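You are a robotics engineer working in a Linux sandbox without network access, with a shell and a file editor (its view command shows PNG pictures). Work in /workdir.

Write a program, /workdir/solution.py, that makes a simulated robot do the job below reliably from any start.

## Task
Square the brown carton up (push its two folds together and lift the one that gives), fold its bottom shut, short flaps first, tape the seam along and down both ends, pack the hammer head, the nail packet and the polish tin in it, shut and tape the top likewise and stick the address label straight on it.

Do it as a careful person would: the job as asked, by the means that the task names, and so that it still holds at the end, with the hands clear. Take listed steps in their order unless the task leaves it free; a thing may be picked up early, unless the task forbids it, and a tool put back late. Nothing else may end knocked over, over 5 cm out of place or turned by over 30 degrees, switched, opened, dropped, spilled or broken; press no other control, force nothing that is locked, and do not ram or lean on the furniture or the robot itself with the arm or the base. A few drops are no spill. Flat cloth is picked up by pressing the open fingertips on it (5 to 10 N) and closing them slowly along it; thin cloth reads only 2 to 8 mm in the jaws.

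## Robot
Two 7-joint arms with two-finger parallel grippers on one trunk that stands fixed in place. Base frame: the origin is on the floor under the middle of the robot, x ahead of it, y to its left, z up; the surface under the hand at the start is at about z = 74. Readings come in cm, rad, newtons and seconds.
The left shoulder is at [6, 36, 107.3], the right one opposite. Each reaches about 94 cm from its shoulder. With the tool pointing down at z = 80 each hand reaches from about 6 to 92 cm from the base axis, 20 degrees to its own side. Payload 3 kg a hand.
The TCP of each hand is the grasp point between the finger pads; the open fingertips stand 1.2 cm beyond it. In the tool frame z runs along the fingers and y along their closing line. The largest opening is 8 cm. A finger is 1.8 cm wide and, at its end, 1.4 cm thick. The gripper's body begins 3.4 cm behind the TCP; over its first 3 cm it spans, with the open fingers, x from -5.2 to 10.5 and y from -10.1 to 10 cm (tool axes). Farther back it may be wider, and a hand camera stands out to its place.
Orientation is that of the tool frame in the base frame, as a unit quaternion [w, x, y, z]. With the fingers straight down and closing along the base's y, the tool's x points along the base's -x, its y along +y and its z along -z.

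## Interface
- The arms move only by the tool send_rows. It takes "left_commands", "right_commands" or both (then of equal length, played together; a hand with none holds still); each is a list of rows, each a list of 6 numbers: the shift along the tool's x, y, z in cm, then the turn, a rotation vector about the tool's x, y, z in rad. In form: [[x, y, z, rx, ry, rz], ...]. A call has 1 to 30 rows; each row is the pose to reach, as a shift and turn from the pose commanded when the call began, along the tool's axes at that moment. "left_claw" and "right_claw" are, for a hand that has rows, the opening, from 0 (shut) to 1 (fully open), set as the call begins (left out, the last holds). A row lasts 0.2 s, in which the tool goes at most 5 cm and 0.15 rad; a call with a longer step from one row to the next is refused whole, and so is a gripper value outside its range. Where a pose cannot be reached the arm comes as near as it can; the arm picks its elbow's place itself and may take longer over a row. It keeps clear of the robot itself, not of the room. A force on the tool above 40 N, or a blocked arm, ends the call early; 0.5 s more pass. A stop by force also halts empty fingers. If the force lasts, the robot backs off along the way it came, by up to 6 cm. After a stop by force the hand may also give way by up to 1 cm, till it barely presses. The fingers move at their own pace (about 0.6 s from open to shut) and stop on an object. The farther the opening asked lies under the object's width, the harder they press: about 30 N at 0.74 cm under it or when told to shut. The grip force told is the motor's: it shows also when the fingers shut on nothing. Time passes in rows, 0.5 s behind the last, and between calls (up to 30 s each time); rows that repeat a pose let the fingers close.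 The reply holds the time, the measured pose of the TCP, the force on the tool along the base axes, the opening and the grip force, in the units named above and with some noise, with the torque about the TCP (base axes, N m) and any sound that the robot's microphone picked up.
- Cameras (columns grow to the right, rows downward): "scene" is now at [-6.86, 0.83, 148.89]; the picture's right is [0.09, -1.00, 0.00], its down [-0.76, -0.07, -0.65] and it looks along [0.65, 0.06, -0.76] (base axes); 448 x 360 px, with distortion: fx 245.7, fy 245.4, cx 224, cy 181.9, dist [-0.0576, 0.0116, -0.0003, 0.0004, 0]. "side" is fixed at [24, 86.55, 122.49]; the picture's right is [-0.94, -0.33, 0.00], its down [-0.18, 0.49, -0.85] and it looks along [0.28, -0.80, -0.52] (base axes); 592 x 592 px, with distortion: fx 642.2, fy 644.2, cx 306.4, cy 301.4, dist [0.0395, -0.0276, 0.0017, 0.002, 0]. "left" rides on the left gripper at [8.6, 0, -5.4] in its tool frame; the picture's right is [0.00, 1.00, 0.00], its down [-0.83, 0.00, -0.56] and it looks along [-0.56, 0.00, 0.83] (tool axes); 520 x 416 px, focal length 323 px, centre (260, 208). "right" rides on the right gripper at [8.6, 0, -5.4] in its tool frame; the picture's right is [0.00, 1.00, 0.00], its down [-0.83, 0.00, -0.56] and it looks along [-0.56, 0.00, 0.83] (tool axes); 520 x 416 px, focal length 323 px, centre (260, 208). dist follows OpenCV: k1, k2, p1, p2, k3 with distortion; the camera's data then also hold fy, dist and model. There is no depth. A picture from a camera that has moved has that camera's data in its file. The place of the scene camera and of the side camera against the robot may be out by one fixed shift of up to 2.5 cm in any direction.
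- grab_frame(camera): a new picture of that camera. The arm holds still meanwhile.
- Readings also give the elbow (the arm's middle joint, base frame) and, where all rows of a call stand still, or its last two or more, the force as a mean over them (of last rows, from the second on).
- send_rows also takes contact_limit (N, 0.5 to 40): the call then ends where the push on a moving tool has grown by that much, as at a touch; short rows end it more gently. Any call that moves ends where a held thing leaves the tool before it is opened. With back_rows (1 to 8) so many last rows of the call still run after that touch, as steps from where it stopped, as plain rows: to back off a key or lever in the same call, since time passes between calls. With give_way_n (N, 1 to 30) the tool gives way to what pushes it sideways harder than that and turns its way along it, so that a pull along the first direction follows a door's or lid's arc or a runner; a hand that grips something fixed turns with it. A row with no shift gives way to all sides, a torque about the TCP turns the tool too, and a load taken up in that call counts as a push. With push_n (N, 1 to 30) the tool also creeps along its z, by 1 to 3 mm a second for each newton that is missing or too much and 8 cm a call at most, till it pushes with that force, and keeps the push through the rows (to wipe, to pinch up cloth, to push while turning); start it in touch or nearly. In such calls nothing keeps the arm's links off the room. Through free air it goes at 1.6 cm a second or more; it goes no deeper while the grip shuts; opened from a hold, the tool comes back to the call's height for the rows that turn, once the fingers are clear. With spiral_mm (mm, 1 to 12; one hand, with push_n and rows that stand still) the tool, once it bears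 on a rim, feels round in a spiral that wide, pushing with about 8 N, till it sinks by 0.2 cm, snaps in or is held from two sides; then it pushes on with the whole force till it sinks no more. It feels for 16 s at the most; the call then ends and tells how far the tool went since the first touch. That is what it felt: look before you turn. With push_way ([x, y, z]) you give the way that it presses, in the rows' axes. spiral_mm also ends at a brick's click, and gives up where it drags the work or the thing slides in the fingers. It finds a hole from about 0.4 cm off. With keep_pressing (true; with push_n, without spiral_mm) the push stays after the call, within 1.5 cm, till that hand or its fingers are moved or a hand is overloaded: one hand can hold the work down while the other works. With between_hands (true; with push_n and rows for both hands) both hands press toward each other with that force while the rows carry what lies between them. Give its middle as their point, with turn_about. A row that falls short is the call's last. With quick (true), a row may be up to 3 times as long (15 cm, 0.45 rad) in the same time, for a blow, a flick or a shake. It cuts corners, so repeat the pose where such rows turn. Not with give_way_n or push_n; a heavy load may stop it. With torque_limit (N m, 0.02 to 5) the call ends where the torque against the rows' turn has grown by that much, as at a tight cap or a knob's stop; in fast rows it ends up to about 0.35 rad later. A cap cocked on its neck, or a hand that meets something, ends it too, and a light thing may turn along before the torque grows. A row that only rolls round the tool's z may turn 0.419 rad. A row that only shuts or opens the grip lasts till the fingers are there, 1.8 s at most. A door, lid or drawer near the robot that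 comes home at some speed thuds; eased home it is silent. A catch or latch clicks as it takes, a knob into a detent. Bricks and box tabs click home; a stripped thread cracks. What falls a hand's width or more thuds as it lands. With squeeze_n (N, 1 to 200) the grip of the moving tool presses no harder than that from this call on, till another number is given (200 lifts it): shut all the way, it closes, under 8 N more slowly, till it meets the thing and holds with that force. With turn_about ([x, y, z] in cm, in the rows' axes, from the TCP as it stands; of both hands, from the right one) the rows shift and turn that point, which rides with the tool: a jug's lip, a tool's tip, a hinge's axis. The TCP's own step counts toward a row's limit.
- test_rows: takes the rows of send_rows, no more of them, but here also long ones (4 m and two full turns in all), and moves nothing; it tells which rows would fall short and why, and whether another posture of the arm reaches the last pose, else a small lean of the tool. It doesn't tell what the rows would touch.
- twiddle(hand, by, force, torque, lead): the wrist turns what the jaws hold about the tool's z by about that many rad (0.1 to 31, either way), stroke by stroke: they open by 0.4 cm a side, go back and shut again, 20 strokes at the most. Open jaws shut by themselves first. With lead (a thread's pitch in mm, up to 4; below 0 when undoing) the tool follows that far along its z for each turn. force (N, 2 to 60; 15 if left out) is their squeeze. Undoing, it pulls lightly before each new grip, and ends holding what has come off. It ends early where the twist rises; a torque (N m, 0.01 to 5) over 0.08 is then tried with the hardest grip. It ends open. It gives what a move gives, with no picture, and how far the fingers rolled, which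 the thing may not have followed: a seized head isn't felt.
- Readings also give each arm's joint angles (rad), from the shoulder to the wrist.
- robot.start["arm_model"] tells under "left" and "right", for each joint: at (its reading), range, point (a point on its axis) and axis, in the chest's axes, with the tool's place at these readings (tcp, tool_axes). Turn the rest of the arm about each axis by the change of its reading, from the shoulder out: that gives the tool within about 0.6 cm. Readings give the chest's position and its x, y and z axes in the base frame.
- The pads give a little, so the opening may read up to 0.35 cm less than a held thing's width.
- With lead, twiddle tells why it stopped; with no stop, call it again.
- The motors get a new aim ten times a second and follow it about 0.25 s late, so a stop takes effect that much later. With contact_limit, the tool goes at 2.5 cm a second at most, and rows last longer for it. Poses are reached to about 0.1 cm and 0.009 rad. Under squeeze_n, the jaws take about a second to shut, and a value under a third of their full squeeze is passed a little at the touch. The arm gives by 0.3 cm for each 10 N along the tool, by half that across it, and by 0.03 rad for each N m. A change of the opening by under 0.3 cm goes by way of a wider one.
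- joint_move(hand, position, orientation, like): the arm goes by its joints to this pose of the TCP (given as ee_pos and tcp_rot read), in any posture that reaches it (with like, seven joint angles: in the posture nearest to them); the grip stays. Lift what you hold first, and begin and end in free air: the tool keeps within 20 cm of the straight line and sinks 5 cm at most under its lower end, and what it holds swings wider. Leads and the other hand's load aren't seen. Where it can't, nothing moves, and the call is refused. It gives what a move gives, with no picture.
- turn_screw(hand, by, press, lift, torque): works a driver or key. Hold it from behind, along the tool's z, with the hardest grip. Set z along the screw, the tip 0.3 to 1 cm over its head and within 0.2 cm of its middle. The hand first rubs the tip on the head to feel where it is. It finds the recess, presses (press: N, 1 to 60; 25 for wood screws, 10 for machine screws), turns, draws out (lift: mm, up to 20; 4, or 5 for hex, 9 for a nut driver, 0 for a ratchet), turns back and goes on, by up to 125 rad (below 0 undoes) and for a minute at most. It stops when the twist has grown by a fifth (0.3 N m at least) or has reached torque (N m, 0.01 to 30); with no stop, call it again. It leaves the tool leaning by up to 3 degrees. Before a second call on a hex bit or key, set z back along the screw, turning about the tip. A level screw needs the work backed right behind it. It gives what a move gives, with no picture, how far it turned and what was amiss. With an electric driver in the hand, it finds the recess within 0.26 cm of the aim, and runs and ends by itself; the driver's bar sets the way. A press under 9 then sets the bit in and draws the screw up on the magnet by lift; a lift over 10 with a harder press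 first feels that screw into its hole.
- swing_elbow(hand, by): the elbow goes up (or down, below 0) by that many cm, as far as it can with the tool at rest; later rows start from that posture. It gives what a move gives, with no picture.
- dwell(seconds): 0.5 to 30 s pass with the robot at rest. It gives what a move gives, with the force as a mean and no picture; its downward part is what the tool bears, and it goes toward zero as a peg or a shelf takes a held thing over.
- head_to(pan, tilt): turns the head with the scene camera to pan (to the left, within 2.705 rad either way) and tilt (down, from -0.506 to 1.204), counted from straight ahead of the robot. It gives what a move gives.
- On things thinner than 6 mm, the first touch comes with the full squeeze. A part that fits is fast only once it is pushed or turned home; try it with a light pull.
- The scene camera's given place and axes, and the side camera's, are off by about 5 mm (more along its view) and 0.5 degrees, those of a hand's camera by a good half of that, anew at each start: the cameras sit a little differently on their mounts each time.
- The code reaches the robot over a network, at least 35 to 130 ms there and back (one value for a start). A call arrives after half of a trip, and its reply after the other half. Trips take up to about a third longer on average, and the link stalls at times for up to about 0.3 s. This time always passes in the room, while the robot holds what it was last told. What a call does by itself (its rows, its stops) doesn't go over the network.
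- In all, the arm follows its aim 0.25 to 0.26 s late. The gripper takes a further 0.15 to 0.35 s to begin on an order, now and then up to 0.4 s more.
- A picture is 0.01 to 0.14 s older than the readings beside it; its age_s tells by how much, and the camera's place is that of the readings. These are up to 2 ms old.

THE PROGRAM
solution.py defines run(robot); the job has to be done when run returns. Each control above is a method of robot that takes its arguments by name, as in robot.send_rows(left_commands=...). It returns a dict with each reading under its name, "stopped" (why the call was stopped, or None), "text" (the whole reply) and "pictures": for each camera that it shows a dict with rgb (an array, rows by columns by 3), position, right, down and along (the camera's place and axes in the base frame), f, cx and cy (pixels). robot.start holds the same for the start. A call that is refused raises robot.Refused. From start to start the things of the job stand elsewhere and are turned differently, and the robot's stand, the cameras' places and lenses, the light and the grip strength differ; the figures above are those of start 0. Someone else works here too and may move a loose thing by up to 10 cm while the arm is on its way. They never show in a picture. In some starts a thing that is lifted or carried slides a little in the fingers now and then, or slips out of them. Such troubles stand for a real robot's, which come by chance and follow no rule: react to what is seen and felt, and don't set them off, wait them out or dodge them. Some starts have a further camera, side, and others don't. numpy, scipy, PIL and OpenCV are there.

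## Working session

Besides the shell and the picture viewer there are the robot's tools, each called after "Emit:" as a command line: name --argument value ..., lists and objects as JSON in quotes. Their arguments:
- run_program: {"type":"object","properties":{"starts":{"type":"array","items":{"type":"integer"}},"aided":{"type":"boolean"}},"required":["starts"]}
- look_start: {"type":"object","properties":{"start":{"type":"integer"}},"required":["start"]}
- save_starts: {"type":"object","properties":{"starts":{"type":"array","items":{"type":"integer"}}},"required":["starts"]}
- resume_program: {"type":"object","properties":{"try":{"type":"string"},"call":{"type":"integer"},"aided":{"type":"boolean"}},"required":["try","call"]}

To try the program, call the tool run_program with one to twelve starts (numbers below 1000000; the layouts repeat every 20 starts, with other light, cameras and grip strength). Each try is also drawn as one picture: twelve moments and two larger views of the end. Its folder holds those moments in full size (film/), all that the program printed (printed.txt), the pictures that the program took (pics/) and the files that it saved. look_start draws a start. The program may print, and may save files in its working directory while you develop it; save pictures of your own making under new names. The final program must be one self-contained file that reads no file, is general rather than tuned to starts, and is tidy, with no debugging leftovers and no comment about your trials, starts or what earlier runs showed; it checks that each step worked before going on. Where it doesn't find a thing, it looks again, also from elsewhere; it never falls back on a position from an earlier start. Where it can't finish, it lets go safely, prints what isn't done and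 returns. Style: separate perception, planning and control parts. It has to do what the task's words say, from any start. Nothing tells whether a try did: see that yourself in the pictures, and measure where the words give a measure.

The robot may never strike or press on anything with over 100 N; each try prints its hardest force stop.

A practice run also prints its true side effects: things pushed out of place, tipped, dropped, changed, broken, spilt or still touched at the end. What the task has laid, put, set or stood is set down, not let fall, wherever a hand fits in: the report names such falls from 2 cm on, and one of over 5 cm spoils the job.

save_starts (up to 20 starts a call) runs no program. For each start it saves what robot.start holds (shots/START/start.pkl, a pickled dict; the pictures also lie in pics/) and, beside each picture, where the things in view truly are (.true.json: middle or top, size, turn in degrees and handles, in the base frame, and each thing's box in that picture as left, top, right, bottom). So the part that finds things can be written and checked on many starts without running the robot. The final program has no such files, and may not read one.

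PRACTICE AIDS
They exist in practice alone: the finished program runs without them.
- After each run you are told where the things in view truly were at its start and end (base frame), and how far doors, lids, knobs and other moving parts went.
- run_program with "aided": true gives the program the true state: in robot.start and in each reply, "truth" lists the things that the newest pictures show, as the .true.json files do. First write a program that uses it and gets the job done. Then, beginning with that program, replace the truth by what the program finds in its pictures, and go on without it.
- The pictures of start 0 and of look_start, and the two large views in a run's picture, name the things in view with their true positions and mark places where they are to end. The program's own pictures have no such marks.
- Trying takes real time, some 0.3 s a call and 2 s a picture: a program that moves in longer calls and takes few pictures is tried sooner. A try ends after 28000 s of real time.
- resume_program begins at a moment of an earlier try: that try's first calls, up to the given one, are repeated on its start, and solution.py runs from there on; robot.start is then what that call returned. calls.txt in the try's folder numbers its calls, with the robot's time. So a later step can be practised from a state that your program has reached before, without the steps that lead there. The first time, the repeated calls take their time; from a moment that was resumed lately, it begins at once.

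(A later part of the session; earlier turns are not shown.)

```bash
cd /workdir; sed -n 381,760p src/f_job.py
```

```text
            start = self.carton.frame
        self.make_way('left', start.pose(flap_pinch(10)))
        hands.travel(self.height, start, 4, left=flap_pinch(10))
        check(not hands.touch('left', flap_pinch(5.1), 4, start), 'the fingers met the flap')
        hands.grip('left', 0)
        check(0.1 < hands.width('left') < 1, 'the flap is not in the fingers')
        self.expected = replace(self.carton, frame=end)
        hands.go('left', *[start.toward(end, share).pose(flap_pinch(5.1)) for share in np.linspace(0, 1, 9)], swing=0.08, hold=2)
        hands.grip('left', 3.2, 4)
        self.look_at_carton()
        check(abs(self.carton.frame.yaw - end.yaw) < 10 and self.carton.frame.gap(end) < 3, 'the carton did not turn with its flap')

    def splay(self):
        """Bend the long flaps outward until they stay level, so that a hand can reach deep into the carton."""
        self.expected = replace(self.carton, bends=SPREAD)
        self.hands.travel(self.height, self.carton.frame, 4, **splaying_poses(10, 9))
        self.sweep(splaying_poses, (10, 6), (-10, 5.5), (-30, 5), *[(angle, 4.2) for angle in range(-50, -156, -15)])
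        self.hands.wait(10)
        self.sweep(splaying_poses, *[(angle, 4.5) for angle in range(-140, -49, 15)], (-40, 9))
        self.look_at_carton()
        check(max(self.carton.bends[:2]) < -70, 'the long flaps did not stay spread')

    def fold_long_flaps(self, *which):
        """Raise the long flaps on the sides of some hands if they are spread, fold them and hold them down."""
        def raising(*key):
            return {hand: raising_poses(*key)[hand] for hand in which}

        def folding(*key):
            return {hand: long_flap_poses(self.carton.stance, *key)[hand] for hand in which}

        bends = dict(zip(SIDE, self.carton.bends))
        self.expected = replace(self.carton, bends=(*{**bends, **dict.fromkeys(which, AJAR[0])}.values(), AJAR[2]))
        start = min(bends[hand] for hand in which)
        if start < -50:
            self.hands.travel(self.height, self.carton.frame, 4, **raising(SPREAD[0], 8))
            self.sweep(raising, *[(angle, np.interp(angle, (-75, -40), (6.4, 5.5))) for angle in np.linspace(SPREAD[0], 8, 9)])
            self.hands.wait(5)
            self.sweep(raising, (-15, 5.5), (-35, 5.5), (-45, 8.5))
        start = np.clip(start, -20, 0) - 22
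        self.hands.travel(self.height, self.carton.frame, 1.0, **folding(start, 9))
        self.sweep(folding, (start, 5.5))
        jammed = self.sweep(folding, (-10, 5.5), (15, 5), (30, 5), (45, 5), (60, 5), (75, 4.6), limits={'contact_limit': 16})
        check(not jammed, 'the long flaps catch on the short ones')
        self.sweep(folding, (85, 4.2), (93, 4))
        self.hands.wait(10)
        self.carton, self.expected = self.expected, None

    def shut_long_flaps(self):
        """Fold both long flaps, and end with the left hand pressing on both, astride the seam."""
        hands, frame, stance = self.hands, self.carton.frame, self.carton.stance

        def straddle(*key):
            return {'left': straddling_pose(stance, *key)}

        if self.carton.bends[0] < -50:
            # The contents keep the short flaps from being creased enough to stay level, so one hand holds them down.
            hands.travel(self.height, frame, FULL_OPENING, left=holding_pose(3))
            hands.go('left', holding_pose(-0.7), frame=frame, step=0.8)
            self.fold_long_flaps('right')
            hands.push(12, keep=True, right=[])
            hands.shift('left', (0, 1, 3), (0, 9, 10), frame=frame)
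            self.fold_long_flaps('left')
        else:
            self.fold_long_flaps('left', 'right')
            hands.push(12, keep=True, right=[])
        hands.go('left', *[long_flap_poses(stance, *key)['left'] for key in ((60, 5), (30, 5), (0, 6), (-10, 8))], frame=frame, step=1.0)
        hands.travel(frame.origin[2] + stance.top + 10, frame, STRADDLE_OPENING, **straddle(-10, 8))
        self.sweep(straddle, (-5, 6), (20, 5.2), (40, 5), (60, 4.5), (75, 4.2), (88, 3.8))
        self.pin()
        check(abs(frame.to_local(hands.pose('left')[0])[2] - straddle(90, 3.8)['left'][0][2]) < 0.7, 'the long flaps do not lie flat')
        hands.shift('right', (1, -1, 3), (3, -8, 8), frame=frame)
        self.carton = replace(self.carton, bends=SHUT)

    def pin(self):
        self.hands.push(17, keep=True, left=[])
        self.pinning = True

    # ---- taping

    def roller(self):
        """The (x, z, tilt) at which the right hand means the gun's roller to be, in the carton's frame."""
        return self.seat.roller(self.carton.frame.local_pose(self.hands.aim['right']))

    def roll(self, *keys, force=None, **options):
        """Take the roller through (x, z, tilt) keys, pressing down if a force is given."""
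        poses, frame = [self.seat.pose(*key) for key in keys], self.carton.frame
        if force:
            return self.hands.push(force, frame=frame, **{'step': 0.5, 'hold': 3, **options}, right=poses)
        return self.hands.go('right', *poses, frame=frame, **{'step': 0.4, 'swing': 0.05, 'hold': 4, **options})

    def twist_gun(self, twist, key):
        """Take the roller to a key, with the hand turned on past the gun. A gun that hangs slides out a little as it is twisted."""
        self.seat = Seat(self.seat.slid + SLIDE * abs(twist - self.seat.twist) * cos(key[2]) ** 2, twist)
        self.roll(key)

    def drag_on_roller(self):
        return self.carton.frame.axes[:, 0] @ self.hands.force('right')

    def roll_along_wall(self, end, tilt, *heights):
        """Feel for the far (1) or the near (-1) wall and press the roller along it through some heights; returns the wall's x.

        The wall pries the handle open in a weak grip. The hand then turns on, which wedges the handle between the pads.
        """
        def moment():
            return 100 * self.carton.frame.axes[:, 1] @ self.hands.torque('right')

        unloaded = moment()
        met = self.hands.touch('right', self.seat.pose(self.roller()[0] - 3.2 * end, heights[0], tilt), 2.5, self.carton.frame, 0.25)
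        check(met, 'the roller does not meet the wall')
        touching, depth, twist = self.roller()[0], TAPE_PRESSURE * roller_give(tilt), 0.0
        for z in heights:
            for _ in range(6):
                self.twist_gun(end * twist, (touching - end * depth, z, tilt))
                pressure = end * np.average([self.drag_on_roller(), (moment() - unloaded) / self.seat.lever(tilt)[2]], weights=(1, 2))
                missing = TAPE_PRESSURE - pressure
                if -1.5 < missing < 0.6 or missing > 0 and twist == MOST_TWIST:
                    break
                if missing > 0 and depth == MOST_GIVE:
                    twist = min(twist + 5 * missing, MOST_TWIST)
                else:
                    depth = min(depth + missing * roller_give(tilt), MOST_GIVE)
            check(3.5 < pressure < 9, 'the roller does not bear on the wall')
        return touching - end * ROLLER_RADIUS

    def tape_far_end(self):
        """Roll up the far wall and over its edge; returns the edge's x."""
        top, low = self.carton.stance.top, leg_end(self.carton.stance)
        self.roll(*taping_keys(self.carton.stance)[:4], step=4, swing=0.12)
        edge = self.roll_along_wall(1, FAR_TILT, *np.linspace(low, top - 0.6, 4))
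        if self.seat.twist:
            self.twist_gun(0, self.roller())
        self.roll((self.roller()[0], top + 0.5, TOP_TILT), (edge + 0.1, top + 1.3, TOP_TILT), (edge, top + 1.8, TOP_TILT))
        for inward in (0.5, 1.0, 1.6):
            self.roll((self.roller()[0], top + 2, TOP_TILT), (edge - inward, top + 2, TOP_TILT), (edge - inward, top + 1.5, TOP_TILT), hold=1)
            self.roll((edge - inward, top + 1.5, TOP_TILT), force=7, hold=6)
            if self.drag_on_roller() < 1.8:
                return edge
        raise Trouble('the roller does not get over the far edge')

    def roll_on_top(self, x, tilt):
        """Roll along the seam; returns how much higher than it should the hand is there."""
        self.roll((x, self.roller()[1], tilt), force=7)
        surplus = self.roller()[1] + 0.2 - ROLLER_RADIUS - self.carton.stance.top
        check(abs(self.drag_on_roller()) < 3.5 and abs(surplus) < 2, 'the roller does not run on the seam')
        return surplus

    def tape_seam(self, edge):
        """Roll to the near edge. On the way the lid tells how far the gun has slid, and the left hand moves aside."""
        self.roll_on_top(7.5, TOP_TILT)
        self.seat = Seat(self.seat.slid + self.roll_on_top(5, TOP_TILT))
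        if self.carton.frame.to_local(self.hands.aim['left'][0])[1] < 3:
            self.hands.go('left', *steadying_way(self.carton.stance), frame=self.carton.frame, step=2)
            self.pin()
        self.roll_on_top(-3, -20)
        self.roll_on_top(edge + 1.2, EDGE_TILT)

    def tape_near_end(self, edge):
        """Roll off the near edge and down the wall, and tip the gun up until its blade cuts the tape."""
        top, low = self.carton.stance.top, leg_end(self.carton.stance)
        level, clear = self.roller()[1], edge - ROLLER_RADIUS - 0.8
        self.roll((edge - 0.6, level, EDGE_TILT), (clear, level, EDGE_TILT - 8), (clear, top - 1.4, NEAR_TILT))
        wall = self.roll_along_wall(-1, NEAR_TILT, top - 1.4, top - 0.7, low + 2, low + 0.3) + 0.4
        self.roll((self.roller()[0], low + 1, -55))
        for tilt in (-45, -41, -39, -37, -35, -34, -33, -32):
            self.roll(cutting_key(wall, low + 1, tilt), step=0.5, hold=2)
            if self.hands.heard('snap'):
                break
            wall += 0.1 * (3.5 + self.drag_on_roller())
        check(self.hands.heard('snap'), 'the tape was not cut')
        self.roll(*taping_keys(self.carton.stance)[-3:], step=3, swing=0.12, hold=1)
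        self.seat = Seat()

    def take_gun(self):
        """Pick up the gun wherever it lies, and hold it up near its own place."""
        self.pick_up(GUN, 17)
        (x, y, _), axes = self.held[2]
        height = TABLE_HEIGHT + self.carton.stance.top + 13
        self.hands.travel(height, hold=3, right=(vec(min(x, 62), y, height), axes))

    def run_gun(self):
        self.look_at_carton()
        self.take_gun()
        self.hands.raise_elbow('right')
        if self.hands.load('left') < 12:
            self.pin()
        near_edge = self.tape_far_end() - 2 * END
        self.tape_seam(near_edge)
        self.tape_near_end(near_edge)

    def return_gun(self):
        def is_back():
            return home.gap(self.places[GUN]) < 3 and abs(wrap(self.places[GUN].yaw - home.yaw)) < 15

        home = self.rests[GUN]
        if not self.held and not is_back():
            self.take_gun()
        if self.held:
            self.put_back()
            self.hands.go('right', overlooking(GUN, home.pose(GUN_GRIP), 17), opening=FULL_OPENING, hold=4)
            check(self.find(GUN, [self.view('right')], 14) and is_back(), 'the tape gun is not back in its place')
        del self.rests[GUN]

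    def look_for_gun(self):
        """Find the gun anywhere on the table; returns the posture in which it lies."""
        views = []
        for viewpoints in (SURVEY, SECOND_SURVEY):
            views += [self.cameras.develop(view) for view in self.photograph(viewpoints)]
            posture, frame = find_dropped_gun((GUN, *FALLEN), views, TABLE_HEIGHT, self.parts(GUN), self.table) or (None, None)
            if posture:
                self.places = {thing: place for thing, place in self.places.items() if thing.name != GUN.name} | {posture: frame}
                self.rests.pop(FLIPPED, None)
                return posture
        raise Trouble('the tape gun is not to be seen')

    def turn_gun_over(self):
        """Lift the flipped gun by the end of its handle until it hangs, and lay it down the other way up."""
        hands, way = self.hands, laying_way()
        frame = plan_laying(self.rests[GUN], self.obstacles(GUN), self.table, self.arms)
        check(frame, 'there is no free place for the tape gun')
        self.make_way('right', (frame.origin,))
        self.pick_up(FLIPPED, 17)
        hands.shift('right', 28 * EZ, step=1.5)
        hands.travel(self.height + 22, frame, hold=3, right=shifted(way[0], 4 * EZ))
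        hands.go('right', *way[:-1], frame=frame, step=1.2, swing=0.06)
        self.set_down('right', frame.pose(way[-1]))

    def push_gun(self, posture, plan):
        hand, pose, shift = self.approach(posture, plan, 15)
        self.hands.go(hand, shifted(pose, 6 * EZ), opening=DRAG_OPENING, hold=3)
        self.hands.go(hand, pose, shifted(pose, shift), step=0.8, hold=4)

    def right_gun(self):
        """Bring a dropped gun back onto its plate, in a place and at a turn at which a hand can take it."""
        def planner(plan):
            return lambda: plan(posture, self.places[posture], self.obstacles(GUN), self.table, self.arms)

        for _ in range(9):
            posture = self.look_for_gun()
            flat = posture in (GUN, FLIPPED)
            if flat and self.grasp(posture):
                if posture is GUN:
                    return
                self.turn_gun_over()
            elif planner(plan_freeing)():
                self.drag(posture, planner(plan_freeing))
            else:
                self.push_gun(posture, planner(plan_turning if flat else plan_toppling))
        raise Trouble('the tape gun does not come to lie on its plate')

    def shut_and_tape(self):
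        if not self.cut:
            self.shut_long_flaps()
            self.run_gun()
            self.cut = True
        self.return_gun()
        if self.pinning:
            self.hands.shift('left', (0, 2, 4), frame=self.carton.frame)
        self.pinning = self.cut = False
        views = self.look_at_carton()
        ends = {SIDE[hand]: self.view(hand) for hand in self.point_cameras(self.carton.frame, end_viewpoints(self.carton.stance))}
        shares = [taped_share([view], self.carton, end) for end, view in ends.items()] + [taped_share([*views, *ends.values()], self.carton, 0)]
        self.note('tape', np.round(shares, 2).tolist())
        check(min(shares) > 0.8, 'the tape does not run along the seam and down both ends')

    def note(self, *what):
        pass

    # ---- packing

    def bring(self, item):
        """Carry an item into the carton and set it down there."""
        hands, frame = self.hands, self.carton.frame
        hand = self.pick_up(item, 13)
        x, y, yaw = PACKING[item]
        aside = frame.to_local(hands.aim[hand][0])[1]
        height = CARRY_HEIGHT if abs(aside) > 15 else CARRY_HEIGHT + 7
        hands.travel(TABLE_HEIGHT + height, frame, **{hand: (vec(x, np.sign(aside) * 16, height), upright(yaw))})
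        hands.go(hand, *[(vec(x, y, z), upright(yaw)) for z in (height, UPRIGHT.top - 1)], frame=frame, step=3, hold=3)
        check(hands.width(hand) > 2, f'the {item.name} slipped out')
        self.set_down(hand, frame.pose((vec(x, y, UPRIGHT.top - 3), upright(yaw))))

    def pack(self, item):
        if not (item in self.rests and self.sees_inside(item)):
            self.bring(item)
            check(self.sees_inside(item), f'the {item.name} is not in the carton')
        self.look_at_carton()
        del self.places[item], self.rests[item]

    # ---- labelling

    def label(self):
        hands = self.hands
        hand, _ = self.approach(FEEDER, lambda: ('left', self.places[FEEDER].pose((vec(-4, 0, FEEDER_TOP), upright()))), 11)
        feeder, frame = self.places[FEEDER], self.carton.frame
        around, held = label_scoop()
        hands.travel(TABLE_HEIGHT + 20, feeder, 2.2, left=shifted(around, (-3.5, 0, 0)))
        hands.go('left', around, frame=feeder, step=0.8, hold=2)
        hands.go('left', around, held, frame=feeder, step=0.35, hold=4, opening=0)
        hands.shift('left', (0.3, 0, 2), (1.5, 0, 5), (2, 0, 10), frame=feeder, step=0.5, hold=2)
        hands.travel(TABLE_HEIGHT + 22, frame, left=label_laying_pose(5.9, 8))
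        hands.go('left', *[label_laying_pose(*key) for key in ((6.3, 5.8), (7.2, 4.5), (7.8, 3.5))], frame=frame, step=0.4, hold=2)
        check(coloured_area([self.view('left')], LABEL.colour, frame.moved(LABEL_PLACE + 3 * EX), 2, 3) > 5, 'the label is not in the fingers')
        hands.travel(self.height, frame, DRAG_OPENING, right=shifted(label_pinning_pose(5), (0, -2, 0)))
        hands.go('right', label_pinning_pose(0.8), frame=frame, step=1.5)
        hands.push(6, keep=True, right=[])
        hands.grip('left', 1.6, 4)
        hands.shift('left', (-1, 0.5, 0), (-2.5, 1.5, 0), (-4, 4, 1), frame=frame, step=0.4)
        hands.shift('right', 4 * EZ, step=1.5)
        hands.travel(self.height, lookout_frame(self.site), FULL_OPENING, left=lookout_poses()['left'])
        for x in (3.3, 1.1, -1.1, -3.3):
            hands.travel(frame.origin[2] + UPRIGHT.top + 5, frame, 1.6, right=tip_at(LABEL_PLACE + vec(x, 0, 0.6), upright()))
            hands.push(6, right=[])
        views = self.look_at_carton()
        frame = self.carton.frame
        label = find_thing(LABEL, views, frame.origin[2] + UPRIGHT.top, (), within(frame, 11))
        check(label, 'the label is not on the carton')
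        self.note('label', frame.to_local(label.origin), wrap(label.yaw - frame.yaw, 180))
        check(abs(wrap(label.yaw - frame.yaw, 180)) < 5, 'the label is not straight')

    # ---- trying again

    def persist(self, name, step):
        """Try a step some times, with a recovery before each new try."""
        for tried in range(TRIES_PER_STEP):
            try:
                if tried:
                    self.recover()
                return step()
            except Trouble as trouble:
                print(f'Trying to {name}: {trouble}.')
        raise Trouble(f'all tries to {name} failed')

    def free_hand(self):
        """Put back what a hand still carries."""
        if self.held and self.hands.width(self.held[0]) > 1:
            hand = self.held[0]
            if self.seat.twist:
                self.twist_gun(0, self.roller())
            x, _, z = self.hands.aim[hand][0] - self.site.origin * EX
            away = np.clip(x / 6, -2, 2)
            self.hands.shift(hand, (away, 0, 1), (away, 0, max(self.height + 13 - z, 9)), step=2)
            self.put_back()
        self.held, self.seat = None, Seat()

    def let_go(self):
        """Put back what a hand still carries and draw both hands out of the work."""
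        self.free_hand()
        self.pinning = False
        with contextlib.suppress(Short):
            self.hands.move(step=1.0, **{hand: [shifted(pose, -4 * pose[1][:, 2])] for hand, pose in self.hands.aim.items()})

    def recover(self):
        """Let go, and see what state the carton is in."""
        self.let_go()
        last = self.carton or self.expected
        if last:
            states = LYING_STATES if not last.stance else (AJAR,) if last.bends == SHUT and not self.cut else ()
            self.look_at_carton(*[replace(last, bends=bends) for bends in states])
            if not self.carton.stance and self.carton.bends[0] < 12:
                self.places[FLAT], self.carton = self.carton.frame, None
        if GUN in self.rests:
            self.right_gun()


def run(robot):
    job = Job(robot)
    steps = job.steps()
    try:
        while steps:
            job.persist(*steps[0])
            del steps[0]
    except Trouble:
        print('Not done: ' + '; '.join(name for name, _ in steps) + '.')
        with contextlib.suppress(Trouble):
            job.let_go()
```

```bash
cd /workdir; cat src/dev.py; cat tmp/lib.py tmp/pk.py; ls runs/074_start150 runs/074_start150/film; ls runs/074_start150/pics | tail -20
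```

```text
# ---------------- dev harness (not part of the final file) ----------------
import pickle, base64, time, traceback, zlib
np.set_printoptions(precision=1, suppress=True, linewidth=200)
RANGE = np.array([[-2.9, -1.76, -2.9, 0.07, -2.9, -0.6, -3.6], [2.9, 1.76, 2.9, 3.07, 2.9, 3.1, 2.1]])
THINGS = {t.name: t for t in (HAMMER, PACKET, TIN, GUN, FEEDER, LABEL, LEAFLET, FLAT)}
def fs(f): return 'None' if f is None else '(%.1f,%.1f,%.1f)' % (*f.origin[:2], f.yaw)
class Tap:
    def __init__(s, robot, calls=0):
        s.r = robot; s.start = dict(robot.start); s.start.setdefault('pictures', {}); s.start.setdefault('arm_model', ARM_MODEL); s.Refused = robot.Refused; s.calls = calls; s.stage = '-'; s.f = open('log.txt', 'w')
        s.truth = {}; s.shots = []; s.now = {}; s.job = None
    def log(s, *a): print(*a, file=s.f, flush=True)
    def __getattr__(s, name):
        fn = getattr(s.r, name)
        def call(**k):
            s.calls += 1
            try: rep = fn(**k)
            except Exception as e: s.log(s.calls, s.stage, name, 'REFUSED', e); raise
            if name == 'grab_frame':
                T = rep.get('truth') or []; T = T['things'] if isinstance(T, dict) else T
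                s.now = {t['name']: t for t in T}; s.truth.update(s.now)
                s.shots.append(dict(call=s.calls, stage=s.stage, truth=s.now, state=pack_state(s.job))); pickle.dump(s.shots, open('shots.pkl', 'wb'))
                s.log(s.calls, s.stage, 'picture', k['camera']); return rep
            if 'left_ee_pos' not in rep: return rep
            notes = [l[:150] for l in rep['text'].split('\n') if not l.startswith(('time_s', 'left_', 'right_', 'chest', 'head pan', 'stops so far')) and 'joints allow' not in l]
            o = ''; K = s.job.carton.frame if s.job.carton else Frame(vec(0, 0, 74))
            for h in SIDE:
                if name == 'send_rows' and h + '_commands' not in k and np.linalg.norm(rep[h + '_ft_force']) < 2.5: continue
                q = np.array(rep[h + '_joint angles']); m = np.minimum(q - RANGE[0], RANGE[1] - q)
                o += ' %s%s F%s T%.2f w%.2f%s' % (h[0].upper(), K.to_local(rep[h + '_ee_pos']), K.axes.T @ rep[h + '_ft_force'], np.linalg.norm(rep[h + '_ft_torque']), rep[h + '_grip_width'], ' LIM%s' % q if m.min() < 0.12 else ' q%s e%s' % (q, np.array(rep[h + '_elbow'])) if JOINTS and h == 'right' else '')
            s.log(s.calls, s.stage, name[:4], ''.join(x[0] for x in ('push_n', 'contact_limit') if x in k), o.replace('[ ', '[').replace('  ', ' '), rep['stopped'] or '', notes or '')
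            return rep
        return call
    def angles(s):
        return ' '.join(sorted('%s=%.0f' % (''.join(w[0] for w in n.split()[2:]), t['now']) for n, t in s.truth.items() if 'now' in t))
    def true_carton(s):
        T = s.now
        for p, q in (('brown carton', 'brown carton back wall'), ('brown carton left wall', 'brown carton right wall')):
            if p in T and q in T:
                a, b = vec(*T[p]['centre']), vec(*T[q]['centre']); return '(%.1f,%.1f,%.1f)' % (*((a + b) / 2)[:2], wrap(bearing(a - b) + (90 if p == 'brown carton' else 0) + 45, 180) - 45)
def pack_state(j):
    f = lambda F: F and (F.origin.tolist(), float(F.yaw))
    if j.cameras is None: return None
    return dict(mounts={h: m.tolist() for h, m in j.cameras.mounts.items()}, colour={h: m.tolist() for h, m in j.cameras.table_colour.items()}, table=None if j.table is None else j.table.tolist(), site=f(j.site),
                places={t.name: f(F) for t, F in j.places.items() if t not in FALLEN}, rests={t.name: f(F) for t, F in j.rests.items()}, carton=j.carton and (f(j.carton.frame), [float(b) for b in j.carton.bends], j.carton.stance and j.carton.stance.middle))
def unpack_state(j, S):
    f = lambda F: F and Frame(vec(*F[0]), F[1])
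    j.cameras = Cameras.__new__(Cameras); j.cameras.mounts = {h: vec(*m) for h, m in S['mounts'].items()}; j.cameras.table_colour = {h: np.float32(m) for h, m in S['colour'].items()}
    j.table = S['table'] and np.float32(S['table']); j.site = f(S['site']); j.places = {THINGS[n]: f(F) for n, F in S['places'].items()}; j.rests = {THINGS[n]: f(F) for n, F in S.get('rests', {}).items()}
    c = S['carton']; j.carton = c and Carton(f(c[0]), tuple(c[1]), {None: None, BOTTOM_UP.middle: BOTTOM_UP, UPRIGHT.middle: UPRIGHT}[c[2]])
class DevHands(Hands):
    def move(s, *a, **k):
        s.ROWS_PER_CALL = FILM[1] if s.robot.stage in FILM[0] and 'limits' not in k else 30
        return super().move(*a, **k)
    def _rows(s, hand, poses):
        if s.ROWS_PER_CALL < 30 and s.robot.calls != getattr(s, 'filmed', 0): s.robot.grab_frame(camera=FILM[2]); s.filmed = s.robot.calls
        return super()._rows(hand, poses)
    def _paths(s, ways, *a):
        paths = super()._paths(ways, *a); n = len(next(iter(paths.values()))); worst = 99; room = 99
        fixed = Obstacles([p for t, F in s.job.places.items() if t in (LEAFLET, FEEDER) for p in F.place(t.bulk)])
        for k in sorted(set(range(0, n, 3)) | {n - 1}):
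            P = {h: paths[h][k] if h in paths else s.aim[h] for h in SIDE}
            if np.linalg.norm(P['left'][0] - P['right'][0]) < 40:
                worst = min(worst, Obstacles([P['left'][0] + b @ P['left'][1].T for b in hand_boxes(s.width('left'))]).clearance(hand_points(P['right'], s.width('right'))))
            for h in paths: room = min(room, fixed.clearance(hand_points(P[h], s.width(h))))
        if worst < 3 or room < 1.5: s.robot.log('      near: hands %.1f fixed %.1f' % (worst, room))
        return paths
class DevJob(Job):
    def note(s, *a): s.tap.log('   NOTE', *a); print(*a)
    def find(s, thing, views, reach=None):
        r = super().find(thing, views, reach); T = [t for n, t in s.tap.truth.items() if n.endswith(thing.name)]
        s.tap.log('   found', thing.name, fs(r), [(t['centre'][:2], t['yaw'], t.get('tilt')) for t in T] if thing is not FLAT else ''); return r
    def persist(s, name, step):
        def logged(f):
            def g():
                try: return f()
                except Trouble as trouble:
                    s.tap.log('   TROUBLE', str(trouble)[:200], [f.name for f in traceback.extract_tb(trouble.__traceback__)][1:]); print('call', s.tap.calls, end=' '); s.troubles += 1
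                    if s.troubles >= TRIES: print(name, str(trouble)[:200]); raise StopIteration
                    raise
            return g
        s.recover = logged(lambda: Job.recover(s)); return super().persist(name, logged(step))
    troubles = 0
    def look_for_gun(s):
        r = None
        try: r = super().look_for_gun(); return r
        finally:
            T = s.tap.truth.get('red tape gun', {}); s.tap.log('   GUN', r and ((GUN, *FALLEN).index(r), fs(s.places[r])), find_dropped_gun.scores, np.round(find_dropped_gun.contrast, 2).tolist(), 'true', T.get('centre'), T.get('yaw'), T.get('tilt'))
    drops = 0
    def tape_far_end(s):
        if s.drops < DROPS:
            s.drops += 1; H = s.hands; rng = np.random.default_rng(int(1e4 * abs(H.pose('left')[0][0])))
            goal = s.carton.frame.pose(Seat().pose(*taping_keys(s.carton.stance)[0])); H.go('right', between(H.aim['right'], goal, rng.uniform(0.5, 1)), hold=0); s.held = None; H.grip('right', 8); H.grip('right', 0); s.troubles -= 1
            raise Trouble('DROPPED')
        return super().tape_far_end()
    def look_at_carton(s, *a):
        try: return super().look_at_carton(*a)
        finally: s.tap.log('   carton', s.carton and fs(s.carton.frame), s.carton and np.round(s.carton.bends), 'true', s.tap.true_carton(), s.tap.angles())
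def run(robot):
    tap = Tap(robot, RESUME['call'] if RESUME else 0); job = tap.job = DevJob(tap); job.tap = tap; states = {}; job.hands = DevHands(tap); job.hands.job = job
    if RESUME: unpack_state(job, RESUME['state'])
    steps = job.steps(); steps.insert(1, ('-', lambda: None))
    for k, (name, step) in enumerate(steps):
        if k < (RESUME['step'] if RESUME else 0) or k > LAST: continue
        tap.stage = 's%d' % k; tap.log('==', k, name, 'site', fs(job.site)); states[k] = dict(step=k, call=tap.calls, state=pack_state(job)); pickle.dump(states, open('states.pkl', 'wb'))
        try: job.persist(name, step)
        except (StopIteration, Trouble): return
    states[k + 1] = dict(step=k + 1, call=tap.calls, state=pack_state(job)); pickle.dump(states, open('states.pkl', 'wb')); print('done', tap.calls)
import sys,time,pickle,glob,os; sys.path.insert(0,'/workdir/tmp')
from pk import *
from truth import truth
exec(''.join(open(f).read() for f in sorted(glob.glob('/workdir/src/[a-f]_*.py'))))
np.set_printoptions(precision=2,suppress=True,linewidth=200)
def prep(P,n=8):
    V=[View.of(p['cam'],p) for p in P]; C=Cameras(V[:n],74.0); return [C.develop(v) for v in V]
def draw(v,parts,im=None,col=(0,255,0)):
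    im=v.rgb.copy() if im is None else im
    c,_=cv2.findContours(silhouette(v,parts),cv2.RETR_LIST,cv2.CHAIN_APPROX_NONE); cv2.drawContours(im,c,-1,col,1); return im
def fs(f): return 'None' if f is None else '(%.1f,%.1f,%.1f)'%(*f.origin[:2],f.yaw)
_d=open('/workdir/src/dev.py').read(); exec(_d[_d.index('THINGS ='):_d.index('def fs')]); exec(_d[_d.index('def unpack_state'):_d.index('class DevHands')])
class _J: pass
def state_of(p):
    j=_J(); unpack_state(j,p['state']); return j
def views_of(run,*calls):
    P=[p for p in pics(run) if p.get('call') in calls]; j=state_of(P[0]); return j,[j.cameras.develop(View.of(p['cam'],p)) for p in P],P
import pickle,glob,cv2,numpy as np,sys,json,os
def load(f):
    d=json.load(open(f[:-4]+'.json')); d={k:np.array(v) if isinstance(v,list) else v for k,v in d.items()}; d['rgb']=cv2.imread(f)[...,::-1].copy(); d['name']=f; d['cam']=f[:-4].split('_')[-1]; return d
def pics(run):
    """hand-camera pictures of a run in order; with stage/truth when the harness saved them"""
    r=glob.glob('/workdir/runs/%s*'%run)[0]
    P=[load(f) for f in sorted(glob.glob(r+'/pics/*.png'),key=lambda f:(int(f.split('/')[-1].split('_')[0]),f)) if 'left' in f or 'right' in f]
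    if os.path.exists(r+'/shots.pkl'):
        M=pickle.load(open(r+'/shots.pkl','rb'))
        for p,m in zip(P[::-1],M[::-1]): p.update(m)
    return P
def mont(ims,cols,sc=1,names=None,out='/workdir/tmp/m.png'):
    h=max(i.shape[0] for i in ims); w=max(i.shape[1] for i in ims); T=[]
    for k,i in enumerate(ims):
        t=np.zeros((h,w,3),np.uint8); t[:i.shape[0],:i.shape[1]]=i[...,::-1] if i.ndim==3 else i[...,None]
        t=cv2.resize(t,None,fx=sc,fy=sc,interpolation=cv2.INTER_CUBIC if sc>1 else cv2.INTER_AREA)
        if names: cv2.putText(t,names[k],(3,14),0,0.45,(0,255,255),1)
        T.append(t)
    while len(T)%cols: T.append(T[0]*0)
    cv2.imwrite(out,np.vstack([np.hstack(T[i:i+cols]) for i in range(0,len(T),cols)]))
def show(P,cols,sc): mont([p['rgb'] for p in P],cols,sc,['%s %s %s'%(p['name'].split('/')[-3][:3],p.get('call',p['name'].split('/')[-1][:-4]),p.get('stage','')) for p in P])
runs/074_start150:
calls.txt
film
film.png
log.txt
pics
printed.txt
shots.pkl
solution.py
states.pkl

runs/074_start150/film:
00_0s.png
01_50s.png
02_69s.png
03_100s.png
04_119s.png
05_144s.png
06_196s.png
07_230s.png
08_304s.png
09_383s.png
10_450s.png
11_517s.png
212_left.json
212_left.png
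213_right.json
213_right.png
215_left.json
215_left.png
216_right.json
216_right.png
219_left.json
219_left.png
220_right.json
220_right.png
222_left.json
222_left.png
223_right.json
223_right.png
225_left.json
225_left.png
226_right.json
226_right.png
```

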